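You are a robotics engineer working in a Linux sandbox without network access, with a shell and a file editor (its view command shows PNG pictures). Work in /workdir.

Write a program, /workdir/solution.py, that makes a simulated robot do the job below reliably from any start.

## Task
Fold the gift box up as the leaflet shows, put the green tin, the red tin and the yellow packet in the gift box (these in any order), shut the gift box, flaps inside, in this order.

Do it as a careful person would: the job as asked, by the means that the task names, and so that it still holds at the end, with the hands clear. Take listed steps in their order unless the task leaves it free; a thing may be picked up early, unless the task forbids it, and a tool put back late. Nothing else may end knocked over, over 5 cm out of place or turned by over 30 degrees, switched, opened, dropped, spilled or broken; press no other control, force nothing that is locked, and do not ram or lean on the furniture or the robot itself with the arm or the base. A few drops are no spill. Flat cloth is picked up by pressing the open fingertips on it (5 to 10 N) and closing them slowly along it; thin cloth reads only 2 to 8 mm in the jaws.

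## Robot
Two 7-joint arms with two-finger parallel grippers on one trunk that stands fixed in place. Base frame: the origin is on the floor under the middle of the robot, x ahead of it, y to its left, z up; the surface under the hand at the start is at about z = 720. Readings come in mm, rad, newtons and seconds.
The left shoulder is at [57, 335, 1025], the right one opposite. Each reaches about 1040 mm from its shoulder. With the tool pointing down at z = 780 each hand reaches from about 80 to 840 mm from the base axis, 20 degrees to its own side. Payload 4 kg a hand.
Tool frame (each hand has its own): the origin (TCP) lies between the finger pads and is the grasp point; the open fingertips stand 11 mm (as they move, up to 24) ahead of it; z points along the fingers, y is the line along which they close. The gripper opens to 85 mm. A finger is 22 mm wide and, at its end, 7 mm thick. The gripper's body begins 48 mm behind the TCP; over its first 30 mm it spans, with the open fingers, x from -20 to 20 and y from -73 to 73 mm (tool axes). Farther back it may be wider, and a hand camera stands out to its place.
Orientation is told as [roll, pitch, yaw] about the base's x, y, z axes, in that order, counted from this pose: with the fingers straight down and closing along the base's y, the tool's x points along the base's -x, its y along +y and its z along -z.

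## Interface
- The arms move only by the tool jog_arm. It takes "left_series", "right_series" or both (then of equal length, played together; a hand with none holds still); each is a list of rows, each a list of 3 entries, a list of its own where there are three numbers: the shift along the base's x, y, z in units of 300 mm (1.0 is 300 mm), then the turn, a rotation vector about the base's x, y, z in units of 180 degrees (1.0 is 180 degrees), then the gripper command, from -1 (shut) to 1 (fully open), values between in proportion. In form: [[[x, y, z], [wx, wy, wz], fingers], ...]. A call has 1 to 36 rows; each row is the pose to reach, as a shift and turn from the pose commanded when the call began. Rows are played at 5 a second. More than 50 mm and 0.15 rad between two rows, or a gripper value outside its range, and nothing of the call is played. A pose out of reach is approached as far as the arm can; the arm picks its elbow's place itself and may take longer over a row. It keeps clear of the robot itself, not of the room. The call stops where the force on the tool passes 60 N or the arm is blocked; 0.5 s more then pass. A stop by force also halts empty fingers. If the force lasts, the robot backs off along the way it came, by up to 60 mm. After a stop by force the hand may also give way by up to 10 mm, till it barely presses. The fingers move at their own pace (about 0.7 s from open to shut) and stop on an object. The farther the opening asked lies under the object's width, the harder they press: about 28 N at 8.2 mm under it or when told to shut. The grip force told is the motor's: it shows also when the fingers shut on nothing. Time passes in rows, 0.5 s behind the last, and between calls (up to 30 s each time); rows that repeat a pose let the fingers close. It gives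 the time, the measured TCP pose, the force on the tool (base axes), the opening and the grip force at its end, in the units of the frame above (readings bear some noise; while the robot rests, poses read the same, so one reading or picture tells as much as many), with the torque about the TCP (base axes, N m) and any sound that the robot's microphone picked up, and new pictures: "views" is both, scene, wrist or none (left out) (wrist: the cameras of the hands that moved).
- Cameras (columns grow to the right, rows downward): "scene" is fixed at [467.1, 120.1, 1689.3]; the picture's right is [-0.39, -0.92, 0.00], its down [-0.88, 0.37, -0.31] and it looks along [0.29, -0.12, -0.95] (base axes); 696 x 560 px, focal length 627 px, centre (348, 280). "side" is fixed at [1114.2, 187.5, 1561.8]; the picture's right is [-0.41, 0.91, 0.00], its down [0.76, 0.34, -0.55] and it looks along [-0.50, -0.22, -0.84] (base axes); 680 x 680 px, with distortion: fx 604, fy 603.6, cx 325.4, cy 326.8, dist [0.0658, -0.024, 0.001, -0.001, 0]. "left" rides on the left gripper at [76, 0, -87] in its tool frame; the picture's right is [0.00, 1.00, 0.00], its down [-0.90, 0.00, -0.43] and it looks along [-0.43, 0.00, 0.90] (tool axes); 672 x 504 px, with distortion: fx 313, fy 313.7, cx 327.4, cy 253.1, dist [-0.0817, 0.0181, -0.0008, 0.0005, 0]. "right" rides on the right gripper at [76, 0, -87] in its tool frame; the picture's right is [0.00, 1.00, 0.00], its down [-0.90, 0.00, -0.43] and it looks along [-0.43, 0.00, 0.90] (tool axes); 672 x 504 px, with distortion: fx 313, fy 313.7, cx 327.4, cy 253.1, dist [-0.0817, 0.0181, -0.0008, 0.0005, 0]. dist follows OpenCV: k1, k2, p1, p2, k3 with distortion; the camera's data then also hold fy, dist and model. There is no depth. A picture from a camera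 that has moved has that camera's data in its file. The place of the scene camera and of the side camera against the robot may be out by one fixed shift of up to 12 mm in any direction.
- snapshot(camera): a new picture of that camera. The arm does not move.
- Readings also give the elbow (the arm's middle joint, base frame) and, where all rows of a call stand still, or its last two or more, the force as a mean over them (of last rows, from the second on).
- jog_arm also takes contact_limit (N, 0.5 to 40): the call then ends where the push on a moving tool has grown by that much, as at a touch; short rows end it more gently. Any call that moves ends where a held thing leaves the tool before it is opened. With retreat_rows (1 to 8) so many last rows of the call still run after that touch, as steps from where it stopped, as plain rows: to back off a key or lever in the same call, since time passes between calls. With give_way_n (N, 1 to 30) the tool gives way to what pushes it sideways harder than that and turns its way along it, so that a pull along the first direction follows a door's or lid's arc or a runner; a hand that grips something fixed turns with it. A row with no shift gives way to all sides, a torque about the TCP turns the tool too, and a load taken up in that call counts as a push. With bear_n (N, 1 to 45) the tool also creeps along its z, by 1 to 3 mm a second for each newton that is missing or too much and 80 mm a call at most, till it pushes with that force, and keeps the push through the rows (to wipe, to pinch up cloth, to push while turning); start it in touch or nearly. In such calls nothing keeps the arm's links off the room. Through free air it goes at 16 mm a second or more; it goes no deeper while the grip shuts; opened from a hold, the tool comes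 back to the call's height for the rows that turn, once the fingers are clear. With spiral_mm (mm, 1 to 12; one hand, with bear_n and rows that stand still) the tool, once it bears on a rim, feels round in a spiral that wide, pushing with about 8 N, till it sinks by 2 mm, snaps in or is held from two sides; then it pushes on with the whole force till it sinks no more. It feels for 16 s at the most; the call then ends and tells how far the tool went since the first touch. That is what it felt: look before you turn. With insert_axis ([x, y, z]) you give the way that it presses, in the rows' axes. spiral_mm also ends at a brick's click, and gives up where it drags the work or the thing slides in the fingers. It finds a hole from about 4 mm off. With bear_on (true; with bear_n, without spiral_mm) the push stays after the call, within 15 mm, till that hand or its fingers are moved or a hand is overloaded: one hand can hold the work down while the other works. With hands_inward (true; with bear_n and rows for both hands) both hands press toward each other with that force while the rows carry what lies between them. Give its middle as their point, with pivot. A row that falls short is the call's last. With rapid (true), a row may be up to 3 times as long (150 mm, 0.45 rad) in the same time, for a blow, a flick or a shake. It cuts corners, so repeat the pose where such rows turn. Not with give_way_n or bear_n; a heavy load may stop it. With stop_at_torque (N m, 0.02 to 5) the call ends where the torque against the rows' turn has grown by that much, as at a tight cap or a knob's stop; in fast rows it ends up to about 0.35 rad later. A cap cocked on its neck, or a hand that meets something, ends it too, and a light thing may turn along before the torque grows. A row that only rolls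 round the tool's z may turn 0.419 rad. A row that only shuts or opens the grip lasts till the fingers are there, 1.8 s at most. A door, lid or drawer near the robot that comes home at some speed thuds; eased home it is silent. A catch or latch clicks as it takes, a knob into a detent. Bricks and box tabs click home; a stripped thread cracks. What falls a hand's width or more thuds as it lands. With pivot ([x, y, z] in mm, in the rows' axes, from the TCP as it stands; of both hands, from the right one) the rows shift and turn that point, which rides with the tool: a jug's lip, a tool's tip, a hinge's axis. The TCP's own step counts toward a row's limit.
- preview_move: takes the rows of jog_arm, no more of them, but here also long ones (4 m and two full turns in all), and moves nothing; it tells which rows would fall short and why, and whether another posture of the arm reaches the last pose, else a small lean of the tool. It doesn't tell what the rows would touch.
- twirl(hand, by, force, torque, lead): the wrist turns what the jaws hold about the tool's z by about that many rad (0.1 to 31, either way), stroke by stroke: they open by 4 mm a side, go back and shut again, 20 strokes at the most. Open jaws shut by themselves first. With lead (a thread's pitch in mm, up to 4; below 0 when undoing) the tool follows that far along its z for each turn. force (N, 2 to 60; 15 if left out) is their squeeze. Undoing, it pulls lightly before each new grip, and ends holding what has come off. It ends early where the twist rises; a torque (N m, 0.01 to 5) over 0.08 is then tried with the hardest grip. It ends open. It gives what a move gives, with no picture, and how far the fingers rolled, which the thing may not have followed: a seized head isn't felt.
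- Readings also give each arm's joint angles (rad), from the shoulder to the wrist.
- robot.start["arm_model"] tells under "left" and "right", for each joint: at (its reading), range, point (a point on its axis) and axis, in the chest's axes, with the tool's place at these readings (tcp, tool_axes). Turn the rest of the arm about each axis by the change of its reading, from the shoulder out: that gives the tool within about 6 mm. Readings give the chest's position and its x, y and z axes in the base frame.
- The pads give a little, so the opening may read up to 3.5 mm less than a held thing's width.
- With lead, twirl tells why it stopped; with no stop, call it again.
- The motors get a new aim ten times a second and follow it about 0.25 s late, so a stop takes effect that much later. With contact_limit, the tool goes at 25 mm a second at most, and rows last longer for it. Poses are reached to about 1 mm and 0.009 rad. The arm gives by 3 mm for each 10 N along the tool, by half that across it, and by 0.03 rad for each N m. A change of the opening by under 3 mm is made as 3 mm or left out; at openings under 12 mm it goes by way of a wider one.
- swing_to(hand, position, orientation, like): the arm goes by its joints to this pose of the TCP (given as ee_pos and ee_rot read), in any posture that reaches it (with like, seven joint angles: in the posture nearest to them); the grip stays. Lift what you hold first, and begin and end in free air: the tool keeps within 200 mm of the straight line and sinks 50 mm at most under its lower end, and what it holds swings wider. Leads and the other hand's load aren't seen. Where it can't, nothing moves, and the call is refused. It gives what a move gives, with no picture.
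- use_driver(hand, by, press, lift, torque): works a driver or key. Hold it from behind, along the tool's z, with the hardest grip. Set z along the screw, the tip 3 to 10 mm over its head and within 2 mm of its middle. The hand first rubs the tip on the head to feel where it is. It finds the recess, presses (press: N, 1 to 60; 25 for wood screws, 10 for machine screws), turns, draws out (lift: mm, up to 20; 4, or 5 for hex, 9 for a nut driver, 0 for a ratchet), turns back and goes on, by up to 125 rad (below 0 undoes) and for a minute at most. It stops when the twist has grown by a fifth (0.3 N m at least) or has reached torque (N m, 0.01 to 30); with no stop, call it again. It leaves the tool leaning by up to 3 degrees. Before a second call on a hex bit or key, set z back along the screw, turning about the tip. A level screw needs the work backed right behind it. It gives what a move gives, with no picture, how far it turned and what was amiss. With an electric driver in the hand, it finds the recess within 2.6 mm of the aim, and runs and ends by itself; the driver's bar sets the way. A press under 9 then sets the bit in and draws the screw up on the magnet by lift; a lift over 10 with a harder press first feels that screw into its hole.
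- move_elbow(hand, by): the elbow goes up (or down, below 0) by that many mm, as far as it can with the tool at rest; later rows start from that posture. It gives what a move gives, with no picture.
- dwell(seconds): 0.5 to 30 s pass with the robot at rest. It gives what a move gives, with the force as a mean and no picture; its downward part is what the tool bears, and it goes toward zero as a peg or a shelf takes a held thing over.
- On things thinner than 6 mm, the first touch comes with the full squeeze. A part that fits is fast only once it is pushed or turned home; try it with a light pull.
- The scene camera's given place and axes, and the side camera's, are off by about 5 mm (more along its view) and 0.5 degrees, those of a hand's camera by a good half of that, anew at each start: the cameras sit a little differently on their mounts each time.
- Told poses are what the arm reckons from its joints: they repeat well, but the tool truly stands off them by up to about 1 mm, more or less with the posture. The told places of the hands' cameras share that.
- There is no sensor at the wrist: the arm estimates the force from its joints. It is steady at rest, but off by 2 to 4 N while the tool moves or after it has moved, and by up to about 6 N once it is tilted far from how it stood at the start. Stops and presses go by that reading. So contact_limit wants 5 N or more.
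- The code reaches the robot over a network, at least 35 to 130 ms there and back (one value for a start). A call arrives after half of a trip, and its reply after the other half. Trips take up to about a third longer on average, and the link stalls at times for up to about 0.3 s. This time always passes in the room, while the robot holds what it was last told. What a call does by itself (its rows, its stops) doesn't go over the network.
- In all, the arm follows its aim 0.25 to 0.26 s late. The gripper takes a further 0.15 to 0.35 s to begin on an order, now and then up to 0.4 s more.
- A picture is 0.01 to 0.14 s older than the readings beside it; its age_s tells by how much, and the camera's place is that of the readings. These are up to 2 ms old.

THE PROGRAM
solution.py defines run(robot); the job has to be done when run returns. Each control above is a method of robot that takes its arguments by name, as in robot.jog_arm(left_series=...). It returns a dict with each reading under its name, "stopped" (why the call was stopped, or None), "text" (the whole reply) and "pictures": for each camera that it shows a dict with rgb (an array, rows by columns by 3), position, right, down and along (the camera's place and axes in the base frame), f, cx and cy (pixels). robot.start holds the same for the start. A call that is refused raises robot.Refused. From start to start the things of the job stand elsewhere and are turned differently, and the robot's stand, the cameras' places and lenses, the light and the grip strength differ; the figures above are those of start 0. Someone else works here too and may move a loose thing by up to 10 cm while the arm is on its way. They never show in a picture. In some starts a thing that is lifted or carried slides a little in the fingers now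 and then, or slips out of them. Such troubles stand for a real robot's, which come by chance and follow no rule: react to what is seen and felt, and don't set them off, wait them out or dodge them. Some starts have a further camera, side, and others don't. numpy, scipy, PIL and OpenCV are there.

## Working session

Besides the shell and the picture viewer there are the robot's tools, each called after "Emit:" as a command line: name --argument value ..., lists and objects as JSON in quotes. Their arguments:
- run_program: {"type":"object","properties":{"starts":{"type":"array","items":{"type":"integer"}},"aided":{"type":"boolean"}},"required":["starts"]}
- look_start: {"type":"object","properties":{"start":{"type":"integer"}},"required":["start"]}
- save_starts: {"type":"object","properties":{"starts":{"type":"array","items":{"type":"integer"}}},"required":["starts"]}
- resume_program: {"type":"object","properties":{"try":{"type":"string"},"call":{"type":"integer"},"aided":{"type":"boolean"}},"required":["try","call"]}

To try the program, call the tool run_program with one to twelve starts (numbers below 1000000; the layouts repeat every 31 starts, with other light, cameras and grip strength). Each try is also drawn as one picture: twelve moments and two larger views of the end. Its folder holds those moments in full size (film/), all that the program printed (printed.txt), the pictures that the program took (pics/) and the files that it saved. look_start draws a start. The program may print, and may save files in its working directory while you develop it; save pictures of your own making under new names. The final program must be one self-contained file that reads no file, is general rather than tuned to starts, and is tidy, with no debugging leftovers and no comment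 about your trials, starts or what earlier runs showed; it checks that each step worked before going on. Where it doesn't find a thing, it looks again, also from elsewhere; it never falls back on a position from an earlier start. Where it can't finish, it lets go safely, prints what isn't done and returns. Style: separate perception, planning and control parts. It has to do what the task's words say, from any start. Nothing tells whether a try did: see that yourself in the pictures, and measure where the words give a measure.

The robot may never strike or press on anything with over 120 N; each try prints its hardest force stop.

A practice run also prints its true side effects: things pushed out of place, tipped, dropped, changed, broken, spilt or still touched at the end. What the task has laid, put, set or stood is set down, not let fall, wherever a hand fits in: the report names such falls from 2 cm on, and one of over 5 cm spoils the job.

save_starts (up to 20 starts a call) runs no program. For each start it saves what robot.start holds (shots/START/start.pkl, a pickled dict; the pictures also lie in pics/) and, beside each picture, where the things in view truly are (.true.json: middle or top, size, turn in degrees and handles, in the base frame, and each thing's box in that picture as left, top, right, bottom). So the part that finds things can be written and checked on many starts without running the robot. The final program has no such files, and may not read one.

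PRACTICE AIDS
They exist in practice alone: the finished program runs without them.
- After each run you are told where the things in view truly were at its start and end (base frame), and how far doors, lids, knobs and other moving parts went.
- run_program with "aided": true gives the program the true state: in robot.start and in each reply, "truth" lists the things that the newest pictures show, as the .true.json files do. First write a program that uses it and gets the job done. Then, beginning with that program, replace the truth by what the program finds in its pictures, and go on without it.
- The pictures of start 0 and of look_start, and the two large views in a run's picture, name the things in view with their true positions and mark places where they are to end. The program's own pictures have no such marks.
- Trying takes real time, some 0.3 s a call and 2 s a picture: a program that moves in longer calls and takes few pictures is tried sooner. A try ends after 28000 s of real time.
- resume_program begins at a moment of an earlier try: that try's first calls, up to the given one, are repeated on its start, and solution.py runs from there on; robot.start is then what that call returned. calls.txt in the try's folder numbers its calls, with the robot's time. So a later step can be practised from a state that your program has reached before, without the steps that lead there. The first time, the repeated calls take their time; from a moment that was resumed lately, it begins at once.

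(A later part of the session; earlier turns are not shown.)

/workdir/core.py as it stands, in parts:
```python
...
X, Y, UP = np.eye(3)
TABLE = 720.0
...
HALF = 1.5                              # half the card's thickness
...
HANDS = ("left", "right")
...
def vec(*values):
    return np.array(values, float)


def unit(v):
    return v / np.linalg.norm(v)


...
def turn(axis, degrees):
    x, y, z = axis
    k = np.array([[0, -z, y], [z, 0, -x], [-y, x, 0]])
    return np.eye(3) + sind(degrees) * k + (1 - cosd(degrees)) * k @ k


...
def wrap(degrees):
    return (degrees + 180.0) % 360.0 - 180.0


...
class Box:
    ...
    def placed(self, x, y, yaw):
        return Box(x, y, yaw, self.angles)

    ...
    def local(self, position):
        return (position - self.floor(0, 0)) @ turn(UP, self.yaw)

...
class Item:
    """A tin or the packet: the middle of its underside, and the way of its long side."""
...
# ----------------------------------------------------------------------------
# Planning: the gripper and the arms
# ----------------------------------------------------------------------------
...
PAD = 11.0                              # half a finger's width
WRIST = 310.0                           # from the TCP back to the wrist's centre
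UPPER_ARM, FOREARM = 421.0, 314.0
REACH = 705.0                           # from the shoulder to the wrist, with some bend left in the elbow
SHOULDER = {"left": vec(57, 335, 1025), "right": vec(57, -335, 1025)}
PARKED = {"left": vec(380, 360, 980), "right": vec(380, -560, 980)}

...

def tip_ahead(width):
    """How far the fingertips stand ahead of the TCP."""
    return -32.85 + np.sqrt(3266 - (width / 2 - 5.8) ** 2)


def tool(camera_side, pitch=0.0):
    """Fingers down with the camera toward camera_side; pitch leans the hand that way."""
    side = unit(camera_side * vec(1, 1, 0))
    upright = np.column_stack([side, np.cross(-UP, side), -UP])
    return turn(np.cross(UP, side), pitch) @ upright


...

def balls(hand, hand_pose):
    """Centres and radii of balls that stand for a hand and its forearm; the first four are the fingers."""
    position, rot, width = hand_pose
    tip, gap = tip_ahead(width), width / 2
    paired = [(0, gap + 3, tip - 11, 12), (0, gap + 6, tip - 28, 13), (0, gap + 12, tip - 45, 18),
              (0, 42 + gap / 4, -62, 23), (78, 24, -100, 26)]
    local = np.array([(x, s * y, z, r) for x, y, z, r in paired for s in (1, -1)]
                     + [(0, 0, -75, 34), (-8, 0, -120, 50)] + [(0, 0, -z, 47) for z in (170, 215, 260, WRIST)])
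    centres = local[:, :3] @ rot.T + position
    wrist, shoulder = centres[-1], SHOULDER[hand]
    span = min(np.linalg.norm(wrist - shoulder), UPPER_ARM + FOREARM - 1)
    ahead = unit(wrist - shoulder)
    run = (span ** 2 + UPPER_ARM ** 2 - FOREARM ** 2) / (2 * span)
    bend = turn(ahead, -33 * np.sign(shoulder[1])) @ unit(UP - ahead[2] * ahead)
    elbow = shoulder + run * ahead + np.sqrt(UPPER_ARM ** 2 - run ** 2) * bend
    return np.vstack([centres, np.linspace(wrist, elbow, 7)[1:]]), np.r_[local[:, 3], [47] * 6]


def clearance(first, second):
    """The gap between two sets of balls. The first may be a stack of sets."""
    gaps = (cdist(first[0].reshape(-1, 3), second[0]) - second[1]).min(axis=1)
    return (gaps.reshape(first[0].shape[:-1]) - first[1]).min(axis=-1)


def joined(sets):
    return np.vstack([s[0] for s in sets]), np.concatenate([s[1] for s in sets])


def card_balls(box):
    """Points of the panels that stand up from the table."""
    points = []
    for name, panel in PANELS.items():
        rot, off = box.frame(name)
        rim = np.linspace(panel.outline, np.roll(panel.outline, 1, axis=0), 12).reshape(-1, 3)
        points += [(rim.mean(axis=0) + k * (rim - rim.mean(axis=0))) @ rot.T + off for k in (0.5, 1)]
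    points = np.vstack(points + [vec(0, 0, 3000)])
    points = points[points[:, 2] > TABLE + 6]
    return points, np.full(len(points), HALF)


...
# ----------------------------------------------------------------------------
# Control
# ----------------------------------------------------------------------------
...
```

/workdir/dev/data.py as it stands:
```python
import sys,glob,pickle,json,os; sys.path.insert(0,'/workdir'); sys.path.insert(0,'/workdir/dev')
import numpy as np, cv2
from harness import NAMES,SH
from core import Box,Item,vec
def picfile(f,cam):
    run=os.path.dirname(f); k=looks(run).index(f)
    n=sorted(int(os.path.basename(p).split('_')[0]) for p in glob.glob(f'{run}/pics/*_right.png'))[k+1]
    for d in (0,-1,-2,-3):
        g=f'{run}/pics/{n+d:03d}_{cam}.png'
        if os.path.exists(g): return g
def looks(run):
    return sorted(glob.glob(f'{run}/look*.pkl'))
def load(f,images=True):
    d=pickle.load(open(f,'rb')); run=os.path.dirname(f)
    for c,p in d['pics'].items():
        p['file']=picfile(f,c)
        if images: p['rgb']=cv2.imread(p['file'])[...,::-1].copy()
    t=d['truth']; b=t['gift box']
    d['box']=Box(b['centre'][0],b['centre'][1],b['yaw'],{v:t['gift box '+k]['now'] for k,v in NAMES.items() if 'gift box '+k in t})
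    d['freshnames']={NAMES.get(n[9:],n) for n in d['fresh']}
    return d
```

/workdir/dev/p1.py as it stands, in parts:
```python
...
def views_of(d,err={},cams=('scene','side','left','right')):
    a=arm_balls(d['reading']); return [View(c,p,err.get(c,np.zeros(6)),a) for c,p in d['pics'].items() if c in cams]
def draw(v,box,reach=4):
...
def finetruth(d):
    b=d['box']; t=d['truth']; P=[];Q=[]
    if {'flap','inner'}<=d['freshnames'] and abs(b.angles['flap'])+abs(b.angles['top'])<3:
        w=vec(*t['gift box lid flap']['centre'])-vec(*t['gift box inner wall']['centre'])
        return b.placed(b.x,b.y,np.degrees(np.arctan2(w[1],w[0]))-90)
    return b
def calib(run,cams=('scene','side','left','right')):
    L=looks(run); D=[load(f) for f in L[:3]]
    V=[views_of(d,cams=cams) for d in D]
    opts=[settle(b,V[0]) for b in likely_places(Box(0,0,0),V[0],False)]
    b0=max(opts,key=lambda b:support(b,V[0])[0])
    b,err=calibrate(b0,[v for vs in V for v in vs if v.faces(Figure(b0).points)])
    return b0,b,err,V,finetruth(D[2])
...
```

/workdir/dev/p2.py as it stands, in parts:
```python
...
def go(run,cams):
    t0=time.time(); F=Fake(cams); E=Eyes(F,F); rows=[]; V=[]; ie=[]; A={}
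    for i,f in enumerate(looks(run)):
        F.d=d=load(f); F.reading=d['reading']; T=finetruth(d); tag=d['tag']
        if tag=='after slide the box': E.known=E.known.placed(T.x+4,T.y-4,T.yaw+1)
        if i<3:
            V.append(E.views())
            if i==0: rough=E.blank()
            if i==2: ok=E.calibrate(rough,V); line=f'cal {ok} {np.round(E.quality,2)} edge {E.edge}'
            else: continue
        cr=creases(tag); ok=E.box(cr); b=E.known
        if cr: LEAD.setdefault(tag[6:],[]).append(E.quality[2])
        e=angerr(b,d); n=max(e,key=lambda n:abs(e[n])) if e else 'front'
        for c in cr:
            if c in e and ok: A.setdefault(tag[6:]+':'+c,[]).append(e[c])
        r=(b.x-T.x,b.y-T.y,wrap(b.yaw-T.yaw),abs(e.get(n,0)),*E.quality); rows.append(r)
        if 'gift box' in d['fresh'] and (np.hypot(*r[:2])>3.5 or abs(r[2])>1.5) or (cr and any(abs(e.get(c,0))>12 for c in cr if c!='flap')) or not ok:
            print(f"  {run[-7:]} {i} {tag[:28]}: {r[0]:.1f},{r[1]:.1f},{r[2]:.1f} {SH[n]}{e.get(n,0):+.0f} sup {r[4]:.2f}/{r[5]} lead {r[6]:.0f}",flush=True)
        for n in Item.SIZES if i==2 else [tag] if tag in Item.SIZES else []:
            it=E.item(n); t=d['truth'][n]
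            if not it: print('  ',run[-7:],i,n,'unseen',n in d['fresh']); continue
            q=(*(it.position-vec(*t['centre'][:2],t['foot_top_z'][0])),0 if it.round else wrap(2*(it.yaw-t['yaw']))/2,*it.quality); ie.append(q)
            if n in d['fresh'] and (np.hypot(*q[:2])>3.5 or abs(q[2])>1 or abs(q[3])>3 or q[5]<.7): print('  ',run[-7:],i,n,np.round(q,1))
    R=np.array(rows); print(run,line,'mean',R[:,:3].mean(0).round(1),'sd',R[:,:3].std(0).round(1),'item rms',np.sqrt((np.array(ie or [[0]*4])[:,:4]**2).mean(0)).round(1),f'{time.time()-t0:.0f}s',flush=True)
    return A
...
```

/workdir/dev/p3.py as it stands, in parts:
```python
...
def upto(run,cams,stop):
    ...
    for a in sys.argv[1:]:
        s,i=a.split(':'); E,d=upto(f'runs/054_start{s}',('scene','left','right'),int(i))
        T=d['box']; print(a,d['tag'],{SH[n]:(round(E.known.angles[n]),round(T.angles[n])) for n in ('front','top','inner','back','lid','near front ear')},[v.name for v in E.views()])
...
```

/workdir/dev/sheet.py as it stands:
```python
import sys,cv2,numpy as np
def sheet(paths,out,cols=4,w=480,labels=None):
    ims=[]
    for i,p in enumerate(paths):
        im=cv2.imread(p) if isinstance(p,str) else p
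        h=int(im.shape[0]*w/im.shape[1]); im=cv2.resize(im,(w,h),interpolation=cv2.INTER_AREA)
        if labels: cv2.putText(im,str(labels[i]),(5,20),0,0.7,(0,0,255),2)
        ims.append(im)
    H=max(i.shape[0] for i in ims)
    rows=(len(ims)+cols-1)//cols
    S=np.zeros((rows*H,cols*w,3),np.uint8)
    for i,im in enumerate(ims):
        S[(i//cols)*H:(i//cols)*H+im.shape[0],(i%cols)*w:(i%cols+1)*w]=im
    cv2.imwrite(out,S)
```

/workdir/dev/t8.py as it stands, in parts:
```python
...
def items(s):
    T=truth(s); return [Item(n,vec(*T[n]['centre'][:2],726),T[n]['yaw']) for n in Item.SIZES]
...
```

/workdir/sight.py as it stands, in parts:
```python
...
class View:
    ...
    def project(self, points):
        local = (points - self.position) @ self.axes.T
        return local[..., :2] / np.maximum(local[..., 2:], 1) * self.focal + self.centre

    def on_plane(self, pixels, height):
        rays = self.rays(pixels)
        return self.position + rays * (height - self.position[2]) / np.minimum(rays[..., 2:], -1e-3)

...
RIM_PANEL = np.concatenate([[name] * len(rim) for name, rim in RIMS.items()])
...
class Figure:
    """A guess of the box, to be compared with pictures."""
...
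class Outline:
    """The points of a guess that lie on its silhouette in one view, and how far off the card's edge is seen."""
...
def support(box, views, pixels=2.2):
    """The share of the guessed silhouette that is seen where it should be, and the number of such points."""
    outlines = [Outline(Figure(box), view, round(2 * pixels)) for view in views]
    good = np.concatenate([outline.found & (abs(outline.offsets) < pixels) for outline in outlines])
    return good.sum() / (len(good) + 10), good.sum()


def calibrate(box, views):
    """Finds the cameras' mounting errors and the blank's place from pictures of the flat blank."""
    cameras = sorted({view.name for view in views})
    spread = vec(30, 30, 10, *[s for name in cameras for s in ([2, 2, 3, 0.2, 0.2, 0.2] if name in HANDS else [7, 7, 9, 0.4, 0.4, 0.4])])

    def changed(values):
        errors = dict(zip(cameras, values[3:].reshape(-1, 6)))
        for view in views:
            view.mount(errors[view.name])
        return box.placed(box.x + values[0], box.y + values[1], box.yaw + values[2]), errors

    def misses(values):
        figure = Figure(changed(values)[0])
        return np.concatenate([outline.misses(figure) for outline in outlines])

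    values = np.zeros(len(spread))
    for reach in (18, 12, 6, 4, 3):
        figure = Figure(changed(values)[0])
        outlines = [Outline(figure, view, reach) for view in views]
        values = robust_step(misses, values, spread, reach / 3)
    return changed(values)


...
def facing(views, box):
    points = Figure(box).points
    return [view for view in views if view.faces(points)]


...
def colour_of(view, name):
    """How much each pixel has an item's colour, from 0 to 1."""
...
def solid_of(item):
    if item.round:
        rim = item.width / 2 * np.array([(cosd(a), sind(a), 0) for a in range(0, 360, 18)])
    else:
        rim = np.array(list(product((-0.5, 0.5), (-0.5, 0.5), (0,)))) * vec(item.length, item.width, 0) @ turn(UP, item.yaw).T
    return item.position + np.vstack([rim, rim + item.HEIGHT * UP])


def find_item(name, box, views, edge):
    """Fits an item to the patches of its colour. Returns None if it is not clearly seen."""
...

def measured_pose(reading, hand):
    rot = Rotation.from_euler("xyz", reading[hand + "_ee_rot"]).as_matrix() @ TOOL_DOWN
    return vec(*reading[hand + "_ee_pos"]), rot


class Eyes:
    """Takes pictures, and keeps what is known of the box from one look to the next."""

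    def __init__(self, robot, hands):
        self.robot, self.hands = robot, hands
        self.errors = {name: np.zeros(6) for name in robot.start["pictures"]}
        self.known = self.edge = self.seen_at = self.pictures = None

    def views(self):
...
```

View /workdir/dev/a.png

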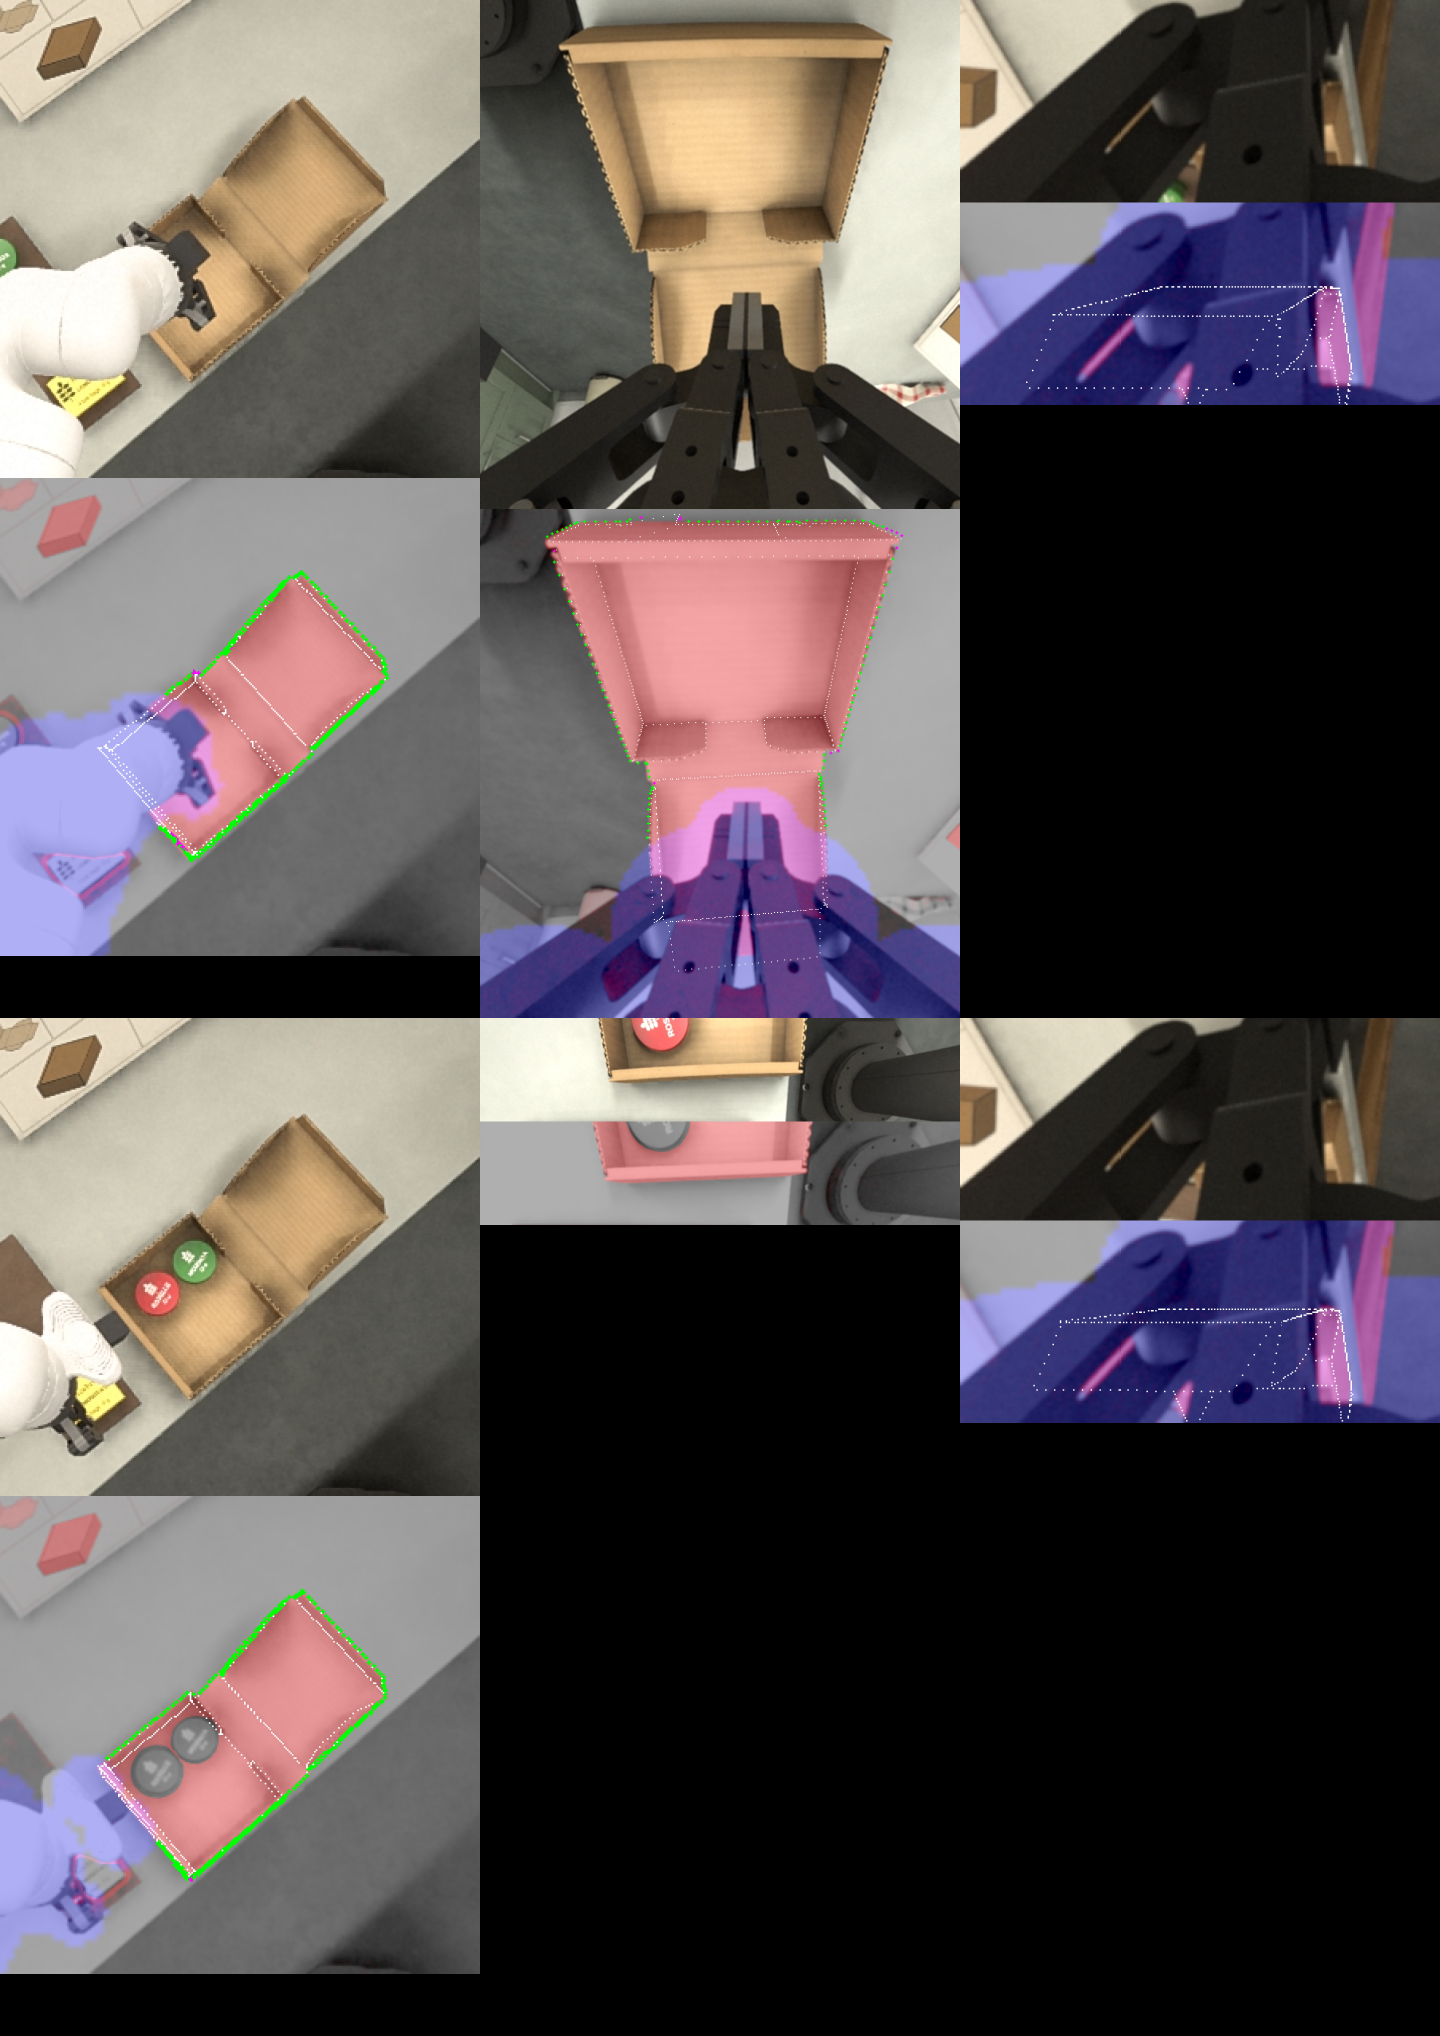

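```bash
cd /workdir; export OMP_NUM_THREADS=1 OPENBLAS_NUM_THREADS=1; cat > dev/p4.py <<'E'
import sys; sys.path.insert(0,'/workdir/dev')
from p3 import *
np.set_printoptions(suppress=True,precision=1)
ims=[]
for a in sys.argv[1:]:
    s,i=a.split(':'); E,d=upto(f'runs/054_start{s}',('scene','left','right'),int(i)); n=d['tag']; t=d['truth'][n]
    T=Item(n,vec(*t['centre'][:2],t['foot_top_z'][0]),t['yaw']); print(a,n,T.position,E.edge,{c:e for c,e in E.errors.items()})
    for v in E.views():
        it=find_item(n,E.known,[v],E.edge); print('  ',v.name,it and (it.position-T.position,it.quality), v.axes[1])
        if v.name=='right': continue
        im=d['pics'][v.name]['rgb'][...,::-1].copy(); c=colour_of(v,n)
        g=cv2.cvtColor((np.clip(v.light-3,0,2.5)*70).astype(np.uint8),cv2.COLOR_GRAY2BGR); g[...,2]=np.maximum(g[...,2],c*255)
        p=v.project(solid_of(T))
        for q in p: cv2.circle(g,tuple(np.round(q).astype(int)),1,(0,255,0),-1)
        m=p.mean(0).astype(int); r=int(np.ptp(p,axis=0).max()*0.9)
        cut=lambda x:cv2.resize(cv2.getRectSubPix(x,(2*r,2*r),tuple(map(float,m))),(300,300))
        ims.append(np.vstack([cut(im),cut(g)]))
sheet(ims,'dev/a.png',len(ims),300)
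E
python dev/p4.py 10:58 11:51
```

```text
10:58 yellow packet [578.  93. 726.] 488.0 {'scene': array([ 2.2,  6.4,  8.4, -0. ,  0.2, -0.4]), 'left': array([ 2.4, -3.3,  0.7, -0. ,  0.1, -0.2]), 'right': array([ 2.6,  0.8,  5.7,  0.1,  0.3, -0.2])}
   scene (array([ -0.1, -13. ,   0. ]), (536.9375, 0.8888773926539059)) [-0.7  0.6 -0.2]
   left None [0.  0.9 0.4]
   right None [0.  0.9 0.4]
11:51 green tin [526. -73. 723.] 438.0 {'scene': array([-5.5, -0.9,  4.9,  0.1, -0.3, -0.3]), 'left': array([-1. , -3.3, -2.3, -0.1,  0. ,  0.1]), 'right': array([ 2. ,  0.8,  2.2,  0.1, -0. ,  0.1])}
   scene (array([-2.7, -2.6,  0. ]), (1048.859375, 0.9912287178275572)) [ 0.9  0.2 -0.3]
   left (array([0.6, 4.8, 0. ]), (3125.0, 0.8847678369195923)) [-0.9 -0.   0.4]
   right None [0.  0.9 0.4]
```

View /workdir/dev/a.png

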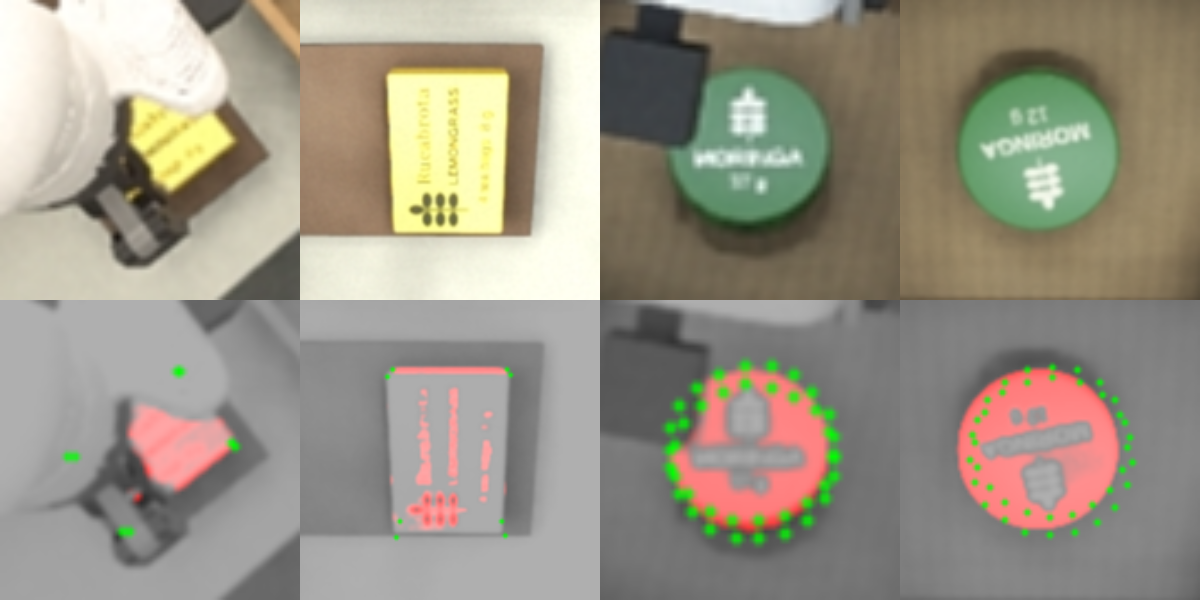

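```bash
cd /workdir; export OMP_NUM_THREADS=1 OPENBLAS_NUM_THREADS=1; cat > dev/p5.py <<'E'
import sys; sys.path.insert(0,'/workdir/dev')
from p3 import *
np.set_printoptions(suppress=True,precision=2)
d=load(looks('runs/054_start10')[58]); v=views_of(d,cams=('left',))[0]; t=d['truth']['yellow packet']
p=v.project(vec(*t['centre'][:2],744)+vec(20,15,0)).astype(int); print(d['pics']['left']['rgb'][p[1],p[0]],v.warm[p[1],p[0]],v.tint[p[1],p[0]])
p=v.project(vec(*t['centre'][:2],720)+vec(0,-60,0)).astype(int); print(d['pics']['left']['rgb'][p[1],p[0]],v.warm[p[1],p[0]],v.tint[p[1],p[0]])
b0,b,err,V,T=calib('runs/054_start11',('scene','left','right'))
print(b.x-T.x,b.y-T.y,b.yaw-T.yaw,err)
for vs in V: print([(v.name,round(support(b,[v])[0],2),support(b,[v])[1]) for v in facing(vs,b)])
sheet([draw(v,b) for vs in V[1:] for v in vs if v.name!='scene'],'dev/a.png',2,560)
E
python dev/p5.py
```

```text
[255 255 164] 0.35128736 0.17749739
[210 212 193] 0.007849216 0.00538826
-0.869850744618816 -0.7199653159420301 359.8596942812135 {'left': array([-0.97, -3.31, -2.33, -0.06,  0.03,  0.13]), 'right': array([ 1.99,  0.85,  2.2 ,  0.08, -0.04,  0.05]), 'scene': array([-5.51, -0.9 ,  4.87,  0.14, -0.25, -0.32])}
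[('scene', np.float64(0.95), np.int64(183)), ('left', np.float64(0.88), np.int64(72)), ('right', np.float64(0.94), np.int64(202))]
[('scene', np.float64(0.93), np.int64(151)), ('left', np.float64(0.92), np.int64(120)), ('right', np.float64(0.89), np.int64(132))]
[('scene', np.float64(0.92), np.int64(125)), ('left', np.float64(0.58), np.int64(78)), ('right', np.float64(0.77), np.int64(111))]
```

View /workdir/dev/a.png

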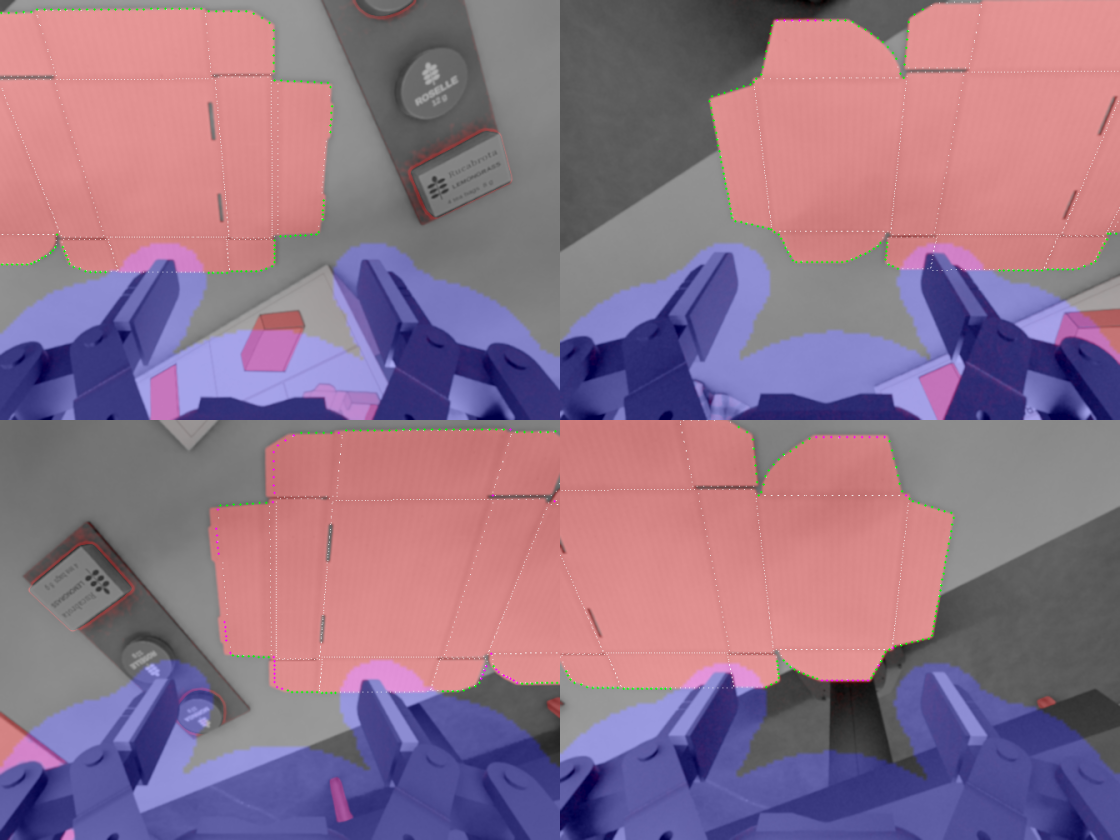

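```bash
cd /workdir; export OMP_NUM_THREADS=1 OPENBLAS_NUM_THREADS=1; python - <<'E'
s=open('sight.py').read()
s=s.replace("([2, 2, 3, 0.2, 0.2, 0.2] if name in HANDS else [7, 7, 9, 0.4, 0.4, 0.4])","([3, 3, 4, 0.25, 0.25, 0.25] if name in HANDS else [7, 7, 9, 0.4, 0.4, 0.4])")
s=s.replace("for reach in (18, 12, 6, 4, 3):","for reach in (24, 24, 18, 12, 9, 6, 4, 3):")
open('sight.py','w').write(s)
E
cat > dev/p5.py <<'E'
import sys; sys.path.insert(0,'/workdir/dev')
from p3 import *
np.set_printoptions(suppress=True,precision=1)
R={}
for s in (22,6,2,3,4,5,7,9,10,11):
    b0,b,err,V,T=calib(f'runs/054_start{s}',('scene','left','right'))
    print(s,np.array([b.x-T.x,b.y-T.y,10*wrap(b.yaw-T.yaw)]),err['left'],err['right'],' '.join(f'{support(b,[v])[0]:.2f}' for vs in V[1:] for v in facing(vs,b)))
    F=Figure(b)
    for v in [v for vs in V[1:] for v in facing(vs,b) if v.name in HANDS]:
        o=Outline(F,v,5)
        for i,f,k in zip(o.index,o.found,o.offsets):
            if f:
                n=RIM_PANEL[i]; p=b.local(F.points[i]); t=F.tangents[i]@turn(UP,b.yaw)
                R.setdefault((n.replace('near ','').replace('far ',''),round(abs(np.degrees(np.arctan2(abs(t[1]),abs(t[0]))))),),[]).append(k*np.linalg.norm(F.points[i]-v.position)/313*abs((unit(F.points[i]-v.position))@v.axes[2]))
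for k,v in sorted(R.items()): print(k,len(v),round(np.median(v),1),round(np.std(v),1))
E
python dev/p5.py
```

```text
22 [-0.3 -0.4  0.9] [-3.5  0.7  0.4  0.  -0.1  0.2] [-3.  -1.1 -4.1 -0.  -0.2  0.3] 0.94 0.91 0.88 0.94 0.65 0.89
6 [-0.9  0.2  2.3] [ 0.2  0.2  3.6  0.1 -0.2  0.5] [-6.1  2.8  2.2 -0.   0.1  0.1] 0.93 0.74 0.93 0.94 0.78 0.89
2 [-0.4 -0.7 -0.7] [ 1.3  0.9 -1.4  0.  -0.  -0. ] [ 0.9 -2.3  0.8  0.1 -0.1 -0.1] 0.92 0.67 0.92 0.91 0.70 0.91
3 [-0.7 -0.8  2.5] [-1.9  1.5 -4.4  0.2 -0.2  0.4] [ 0.4  1.9 -0.4  0.   0.1  0.5] 0.93 0.84 0.93 0.94 0.62 0.93
4 [ 0.4 -0.   0.4] [-0.8  3.6 -0.7 -0.   0.   0.2] [ 1.3  5.7 -4.4  0.   0.1 -0.2] 0.90 0.80 0.93 0.90 0.76 0.93
5 [ 0.1 -0.7 -0.4] [ 0.5  0.9 -3.1  0.2 -0.   0. ] [ 4.3 -1.7  2.6 -0.   0.2 -0.1] 0.89 0.70 0.91 0.91 0.68 0.84
7 [ 1.3 -0.8  2. ] [-3.5  0.2  3.3  0.1 -0.3  0.4] [-2.1  1.4  2.3 -0.  -0.  -0.1] 0.94 0.90 0.93 0.93 0.56 0.92
9 [0.6 0.  0.1] [ 1.8  1.8  1.7  0.2 -0.1 -0.1] [-0.5 -1.3  2.7  0.1  0.2  0.1] 0.93 0.54 0.91 0.93 0.86 0.90
10 [ 0.1 -0.5 -3.7] [ 2.8 -3.9  0.6  0.1  0.2 -0.2] [ 3.1  0.5  5.7  0.2  0.4 -0.3] 0.93 0.87 0.93 0.93 0.88 0.70
11 [-0.8 -0.7 -1.4] [-0.9 -4.  -2.3  0.   0.   0.1] [ 2.1  0.8  2.2  0.1 -0.   0.1] 0.93 0.92 0.89 0.92 0.58 0.76
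('back ear', 0) 306 0.7 0.8
('back ear', 63) 164 -0.1 0.6
('back ear', 90) 156 -0.2 0.6
('flap', 0) 440 0.1 0.4
('flap', 75) 280 -0.5 0.6
('front', 0) 11 0.2 0.5
('front ear', 0) 302 1.0 1.4
('front ear', 63) 161 0.3 1.1
('front ear', 90) 300 -0.3 0.7
('inner', 0) 202 1.2 1.5
('inner', 87) 304 -0.9 0.9
('lid', 0) 36 0.7 0.7
('lid', 90) 72 0.9 0.6
('side', 0) 9 0.5 1.4
('side', 90) 567 -0.2 0.5
('top', 90) 39 -0.9 0.8
('wing', 21) 285 -0.1 0.7
('wing', 23) 68 -0.6 0.9
('wing', 49) 174 -0.9 1.0
('wing', 63) 282 0.1 1.0
('wing', 90) 506 0.8 0.8
```

```bash
cd /workdir; export OMP_NUM_THREADS=1 OPENBLAS_NUM_THREADS=1; cat > dev/p6.py <<'E'
import sys; sys.path.insert(0,'/workdir/dev')
from p3 import *
np.set_printoptions(suppress=True,precision=1)
from collections import defaultdict
ALL=defaultdict(list)
for s in (22,6,2,3,4,5,7,9,10,11):
    L=looks(f'runs/054_start{s}'); D=[load(f) for f in L[1:3]]; T=finetruth(D[1]); F=Figure(T); line=''
    for cam in HANDS:
        G=defaultdict(list)
        for d in D:
            v=views_of(d,cams=(cam,))[0]; o=Outline(F,v,14); px=v.project(F.points[o.index]+o.face*F.normals[o.index])+o.offsets[:,None]*o.normals
            W=v.on_plane(px,TABLE+HALF+o.face); g=defaultdict(list)
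            for i,f,w in zip(o.index,o.found,W):
                t=F.tangents[i]@turn(UP,T.yaw); p=T.local(F.points[i]); e=T.local(w)-p
                if f and abs(t[0])>.99: g[RIM_PANEL[i].split(' ',1)[-1] if 'ear' in RIM_PANEL[i] else RIM_PANEL[i],'v',round(p[1])].append(e[1])
                if f and abs(t[1])>.99 and 'back ear' not in RIM_PANEL[i]: g[RIM_PANEL[i],'u',round(p[0])].append(e[0])
            for k,x in g.items():
                if len(x)>3: G[k].append(np.median(x))
        for k,x in G.items():
            if len(x)==2: ALL[cam,k].append(np.mean(x))
for k,x in sorted(ALL.items()): print(k,np.round(np.mean(x),1),np.array(x))
E
python dev/p6.py; python - <<'E'
import sys; sys.path.insert(0,'/workdir/dev')
from data import *
d=load(looks('/workdir/runs/054_start11')[2],False)
for n,t in d['truth'].items():
    if 'gift' in n: print(n,t['centre'],t.get('size'),np.round(d['box'].local(vec(*t['centre'])),1))
print({c:p.get('age_s') for c,p in d['pics'].items()})
E
```

```text
('left', ('back ear', 'v', 132)) -0.1 [ 5.  -0.9 -4.1 -1.6 -3.3  3.7  0.8 -0.6]
('left', (np.str_('far front ear'), 'u', -138)) 0.2 [-0.7  1.1]
('left', ('front ear', 'v', -132)) -1.6 [-1.4  0.3 -2.9 -1.7 -0.2 -2.7 -2.6 -1.7 -0.3 -3.1]
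('left', (np.str_('inner'), 'v', -189)) -1.6 [-1.7 -1.  -2.4 -0.7  0.6 -2.1 -3.5 -1.7 -0.5 -3.2]
('left', (np.str_('near front ear'), 'u', 138)) 0.1 [ 1.1  3.4 -1.  -0.4 -0.8 -1.3  1.5 -1.4]
('left', (np.str_('near side'), 'u', 140)) -0.3 [ 1.5 -0.7 -0.4 -1.1 -1.2  1.4 -1.8]
('right', ('back ear', 'v', 132)) 1.1 [ 1.5  0.1  1.1  1.7  2.1  1.   1.7  0.8 -0.6  1.5]
('right', (np.str_('far wing'), 'u', -126)) -1.2 [ 0.2 -1.3 -0.8 -0.3  1.3 -3.  -3.  -2.4 -2.1 -0.9]
('right', (np.str_('flap'), 'v', 317)) 0.9 [-0.7 -0.1  1.4  0.3 -2.6  2.5  2.   1.7  2.5  1.7]
('right', ('front ear', 'v', -132)) -1.1 [ 2.3 -3.1  1.3  6.5 -4.2 -1.2 -3.6 -6.1 -1.5]
('right', (np.str_('near wing'), 'u', 126)) 1.6 [ 1.2  1.1  2.2  0.1 -3.   2.9 -0.3  1.3  5.7  4.6]
gift box [610.0, -30.0, 721.0] [173.0, 153.0, 3.0] [ 0.  0. -2.]Traceback (most recent call last):
  File "<stdin>", line 5, in <module>
KeyError: 'centre'
```

```bash
cd /workdir; export OMP_NUM_THREADS=1 OPENBLAS_NUM_THREADS=1; python - <<'E'
import sys; sys.path.insert(0,'/workdir/dev')
from data import *
from collections import defaultdict
C=defaultdict(list)
for s in range(31):
    T={x['name']:x for x in json.load(open(sorted(glob.glob(f'shots/{s}/pics/*scene.true.json')+glob.glob(f'shots/{s}/*scene.true.json'))[0]))} if 0 else None
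    break
print(os.listdir('shots/0'))
for s in (22,6,2,3,4,5,7,9,10,11):
    d=load(looks(f'/workdir/runs/054_start{s}')[2],False); t=d['truth']
    w=vec(*t['gift box lid flap']['centre'])-vec(*t['gift box inner wall']['centre'])
    b=d['box'].placed(d['box'].x,d['box'].y,np.degrees(np.arctan2(w[1],w[0]))-90)
    for n,x in t.items():
        if 'gift' in n and 'centre' in x: C[n].append([*b.local(vec(*x['centre']))[:2],*x['size'][:2]])
for n,x in C.items(): print(n,np.round(np.mean(x,0),1),np.round(np.std(x,0),1))
print([x for n,x in t.items() if 'centre' not in x][:2]); print({c:p.get('age_s') for c,p in d['pics'].items()})
E
```

```text
['start.pkl', 'pics']Traceback (most recent call last):
  File "<stdin>", line 14, in <module>
KeyError: 'size'
```

```bash
cd /workdir; export OMP_NUM_THREADS=1 OPENBLAS_NUM_THREADS=1; python - <<'E'
import sys; sys.path.insert(0,'/workdir/dev')
from data import *
from collections import defaultdict
C=defaultdict(list)
for s in (22,6,2,3,4,5,7,9,10,11):
    d=load(looks(f'/workdir/runs/054_start{s}')[2],False); t=d['truth']
    w=vec(*t['gift box lid flap']['centre'])-vec(*t['gift box inner wall']['centre'])
    b=d['box'].placed(d['box'].x,d['box'].y,np.degrees(np.arctan2(w[1],w[0]))-90)
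    for n,x in t.items():
        if 'gift' in n and 'centre' in x: C[n].append([*b.local(vec(*x['centre']))[:2]])
for n,x in C.items(): print(n,np.round(np.mean(x,0),1),np.round(np.std(x,0),1))
print(t['gift box lid flap']); print({c:p.get('age_s') for c,p in d['pics'].items()})
E
```

```text
Traceback (most recent call last):
  File "<stdin>", line 7, in <module>
KeyError: 'gift box inner wall'
```

```bash
cd /workdir; export OMP_NUM_THREADS=1 OPENBLAS_NUM_THREADS=1; python - <<'E'
import sys; sys.path.insert(0,'/workdir/dev')
from data import *
from collections import defaultdict
C=defaultdict(list)
for s in (22,6,2,3,4,5,7,9,10,11):
    d=load(looks(f'/workdir/runs/054_start{s}')[2],False); t=d['truth']
    if 'gift box inner wall' not in t: continue
    w=vec(*t['gift box lid flap']['centre'])-vec(*t['gift box inner wall']['centre'])
    b=d['box'].placed(d['box'].x,d['box'].y,np.degrees(np.arctan2(w[1],w[0]))-90)
    for n,x in t.items():
        if 'gift' in n and 'centre' in x: C[n].append([*b.local(vec(*x['centre']))[:2]])
for n,x in C.items(): print(n,len(x),np.round(np.mean(x,0),1),np.round(np.std(x,0),1))
print(t['gift box lid flap']); print({c:p.get('age_s') for c,p in d['pics'].items()})
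E
```

```text
gift box 9 [0. 0.] [0. 0.]
gift box right back ear 9 [113.  102.4] [0.4 0.5]
gift box right side 9 [113.  -0.] [0.3 0.5]
gift box right lid wing 9 [102.2 204.5] [0.5 0.3]
gift box back wall 9 [ -0.  103.3] [0.4 0.4]
gift box right front ear 9 [ 112.9 -102.7] [0.3 0.5]
gift box lid 9 [  0.  201.3] [0.4 0.3]
gift box front wall 9 [-1.000e-01 -1.033e+02] [0.3 0.5]
gift box wall top 9 [-1.000e-01 -1.332e+02] [0.4 0.5]
gift box lid flap 9 [  0.  294.6] [0.3 0.5]
gift box left back ear 9 [-113.2  102.5] [0.4 0.3]
gift box left lid wing 9 [-102.3  204.4] [0.5 0.4]
gift box left side 9 [-113.2   -0. ] [0.5 0.4]
gift box inner wall 9 [   0.  -162.6] [0.3 0.5]
gift box left front ear 7 [-113.  -102.7] [0.4 0.3]
{'name': 'gift box lid flap', 'centre': [465.0, -286.0, 721.0], 'handles': [[457.0, -299.0, 721.0]], 'moves': 'turns', 'axis': [-0.87, 0.49, 0.0], 'pivot': [476.0, -267.0, 721.0], 'now': 0.0, 'shut_open': [90.0, 0.0]}
{'scene': 0.114, 'side': 0.118, 'left': 0.121, 'right': 0.098}
```

```bash
cd /workdir; export OMP_NUM_THREADS=1 OPENBLAS_NUM_THREADS=1; python - <<'E'
import sys; sys.path.insert(0,'/workdir/dev')
from data import *
from collections import defaultdict
C=defaultdict(list)
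for s in (22,6,2,3,4,5,7,9,10,11):
    prev=None
    for f in looks(f'/workdir/runs/054_start{s}'):
        d=pickle.load(open(f,'rb')); b=d['truth']['gift box']; p=np.array([*b['centre'][:2],b['yaw']])
        if prev is not None and 'gift box' in d['fresh']: C[d['tag']].append((round(np.hypot(*(p-prev)[:2])),round(abs((p[2]-prev[2]+180)%360-180))))
        prev=p
for k,v in C.items():
    v=np.array(v); print(k,len(v),'max',v.max(0),'sorted',np.sort(v[:,0])[-4:])
E
```

```text
survey 20 max [0 0] sorted [0 0 0 0]
fold the near side 33 max [88  1] sorted [ 1  1  1 88]
after fold the near side 10 max [7 0] sorted [3 3 4 7]
slide the box 40 max [1 0] sorted [1 1 1 1]
after slide the box 20 max [242  38] sorted [161 168 209 242]
fold the far side 20 max [2 0] sorted [1 1 2 2]
after fold the far side 10 max [3 0] sorted [1 1 2 3]
fold the near back ear 20 max [3 1] sorted [1 1 2 3]
after fold the near back ear 10 max [1 1] sorted [1 1 1 1]
fold the far back ear 19 max [1 0] sorted [1 1 1 1]
after fold the far back ear 10 max [1 1] sorted [0 0 0 1]
fold the far front ear 20 max [2 0] sorted [1 1 1 2]
after fold the far front ear 10 max [1 1] sorted [0 0 1 1]
fold the near front ear 20 max [1 0] sorted [1 1 1 1]
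after fold the near front ear 10 max [1 0] sorted [1 1 1 1]
raise the inner wall 32 max [14  0] sorted [ 1  1 11 14]
after raise the inner wall 13 max [9 1] sorted [8 8 8 9]
fold the front 20 max [1 0] sorted [1 1 1 1]
after fold the front 10 max [1 0] sorted [0 1 1 1]
lock the front wall 31 max [16  0] sorted [ 1  1  1 16]
after lock the front wall 15 max [8 1] sorted [3 3 3 8]
fold the near wing 20 max [3 0] sorted [2 2 2 3]
after fold the near wing 10 max [4 1] sorted [3 3 3 4]
fold the far wing 20 max [3 1] sorted [1 2 2 3]
after fold the far wing 10 max [1 1] sorted [1 1 1 1]
fold the flap 20 max [3 1] sorted [2 3 3 3]
after fold the flap 10 max [2 1] sorted [1 1 1 2]
fold the back 20 max [1 1] sorted [1 1 1 1]
after fold the back 10 max [1 1] sorted [1 1 1 1]
green tin 50 max [1 1] sorted [1 1 1 1]
red tin 40 max [0 0] sorted [0 0 0 0]
yellow packet 24 max [1 0] sorted [0 0 0 1]
shut the lid 10 max [0 0] sorted [0 0 0 0]
after shut the lid 10 max [3 1] sorted [3 3 3 3]
end 10 max [0 0] sorted [0 0 0 0]
```

```bash
cd /workdir; cp core.py dev/core_054.py; cp sight.py dev/sight_054.py; python - <<'E'
import re
c=open('core.py').read(); s=open('sight.py').read()
def cut(t,a,b=None):
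    i=t.index(a); j=t.index(b,i) if b else len(t); return t[i:j]
def rep(t,a,b,n=1):
    assert t.count(a)>=1,a
    assert n is None or t.count(a)==n,(a,t.count(a))
    return t.replace(a,b)
BAR='# '+'-'*76+'\n'
geo=c[:c.index(BAR+'# Planning: the gripper')]
plan=cut(c,BAR+'# Planning: the gripper',BAR+'# Control')
ctl=cut(c,BAR+'# Control')
# --- body model goes to geometry
balls=cut(plan,'def balls(','def clearance(')
joined=cut(plan,'def joined(','def card_balls(')
tip=cut(plan,'def tip_ahead(','def tool(')
for x in (balls,joined,tip): plan=rep(plan,x,'')
consts='''WRIST = 310.0                           # from the TCP back to the wrist's centre
UPPER_ARM, FOREARM = 421.0, 314.0
'''
sh='''SHOULDER = {"left": vec(57, 335, 1025), "right": vec(57, -335, 1025)}
'''
plan=rep(rep(plan,consts,''),sh,'')
mp=cut(s,'def measured_pose(','class Eyes')
geo+=consts+sh+'\n\n'+tip+balls+joined+mp
s=rep(s,mp,''); s=s[s.index(BAR):]
open('dev/part_geo.py','w').write(geo); open('dev/part_sight.py','w').write(s+'\n\n'); open('dev/part_plan.py','w').write(plan); open('dev/part_ctl.py','w').write(ctl)
E
cat dev/part_geo.py dev/part_sight.py dev/part_plan.py dev/part_ctl.py > final.py; rm dev/part_*.py; mv core.py sight.py /tmp/; grep -n "^class \|^def \|^# " final.py | tr '\n' ';' | cut -c1-3500
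```

```text
10:# ----------------------------------------------------------------------------;11:# Geometry (mm, degrees);12:# ----------------------------------------------------------------------------;21:class Trouble(Exception):;25:def vec(*values):;29:def unit(v):;33:def sind(a):;37:def cosd(a):;41:def ramp(x, x0, x1):;45:def turn(axis, degrees):;51:def rotvec(matrix):;55:def wrap(degrees):;59:class Panel:;75:def both_sides(half):;79:def make_panels():;105:class Box:;155:class Item:;179:def tip_ahead(width):;184:def balls(hand, hand_pose):;202:def joined(sets):;206:def measured_pose(reading, hand):;211:# ----------------------------------------------------------------------------;212:# Perception;213:# ----------------------------------------------------------------------------;214:def rise(values, low, high):;218:def sample(image, pixels, outside=0.0):;228:class View:;297:def total(image, mask):;301:def rim_of(outline, spacing=6.0):;312:class Figure:;347:class Outline:;379:def robust_step(misses, values, spread, scale):;390:def settle(box, views, moving=(), reaches=(12, 6, 4, 3)):;410:def support(box, views, pixels=2.2):;417:def calibrate(box, views):;440:def climb(score, start, steps, halvings):;454:def likely_places(box, views, around):;468:def bent(box, angles):;482:def angles_of(name, step):;487:def borne_by(names):;493:def read_creases(box, views, names):;511:def facing(views, box):;516:def interpret(box, views, creases):;527:def table_edge(views):;539:def colour_of(view, name):;549:def solid_of(item):;557:def find_item(name, box, views, edge):;593:def arm_balls(reading):;605:class Eyes:;656:# ----------------------------------------------------------------------------;657:# Planning: the gripper and the arms;658:# ----------------------------------------------------------------------------;665:def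 other(hand):;669:def tool(camera_side, pitch=0.0):;676:def pose(tip, rot, width, local=(0.0, 0.0)):;681:def raised(hand_pose, height):;685:def stretch(hand, hand_pose):;690:def above(hand, hand_pose):;699:def parked(hand, hand_pose):;703:def straight(start, goal, count):;710:class Arm:;761:def clearance(first, second):;767:def card_balls(box):;779:def room_for(body, worker, card):;785:class Holds:;811:def pushing_tip(origin, out, inward, length, rot, overlap):;819:class Drawing:;837:class Raising:;921:class Curling(Raising):;938:class Lifting:;976:class Tucking:;1025:class Rolling:;1099:def on_face(box, name, depth, rot, width):;1105:class Erecting:;1137:class Shutting:;1212:class Carrying:;1248:class Nudging:;1275:def work_places(edge, items):;1284:def within_reach(hand, arm, poses):;1296:def share_work(arms, plans, spots, held=None, tried=()):;1326:# ----------------------------------------------------------------------------;1327:# Control;1328:# ----------------------------------------------------------------------------;1329:class Hands:;1485:class Folder:;1694:class Packer:;1771:class Job:;
```

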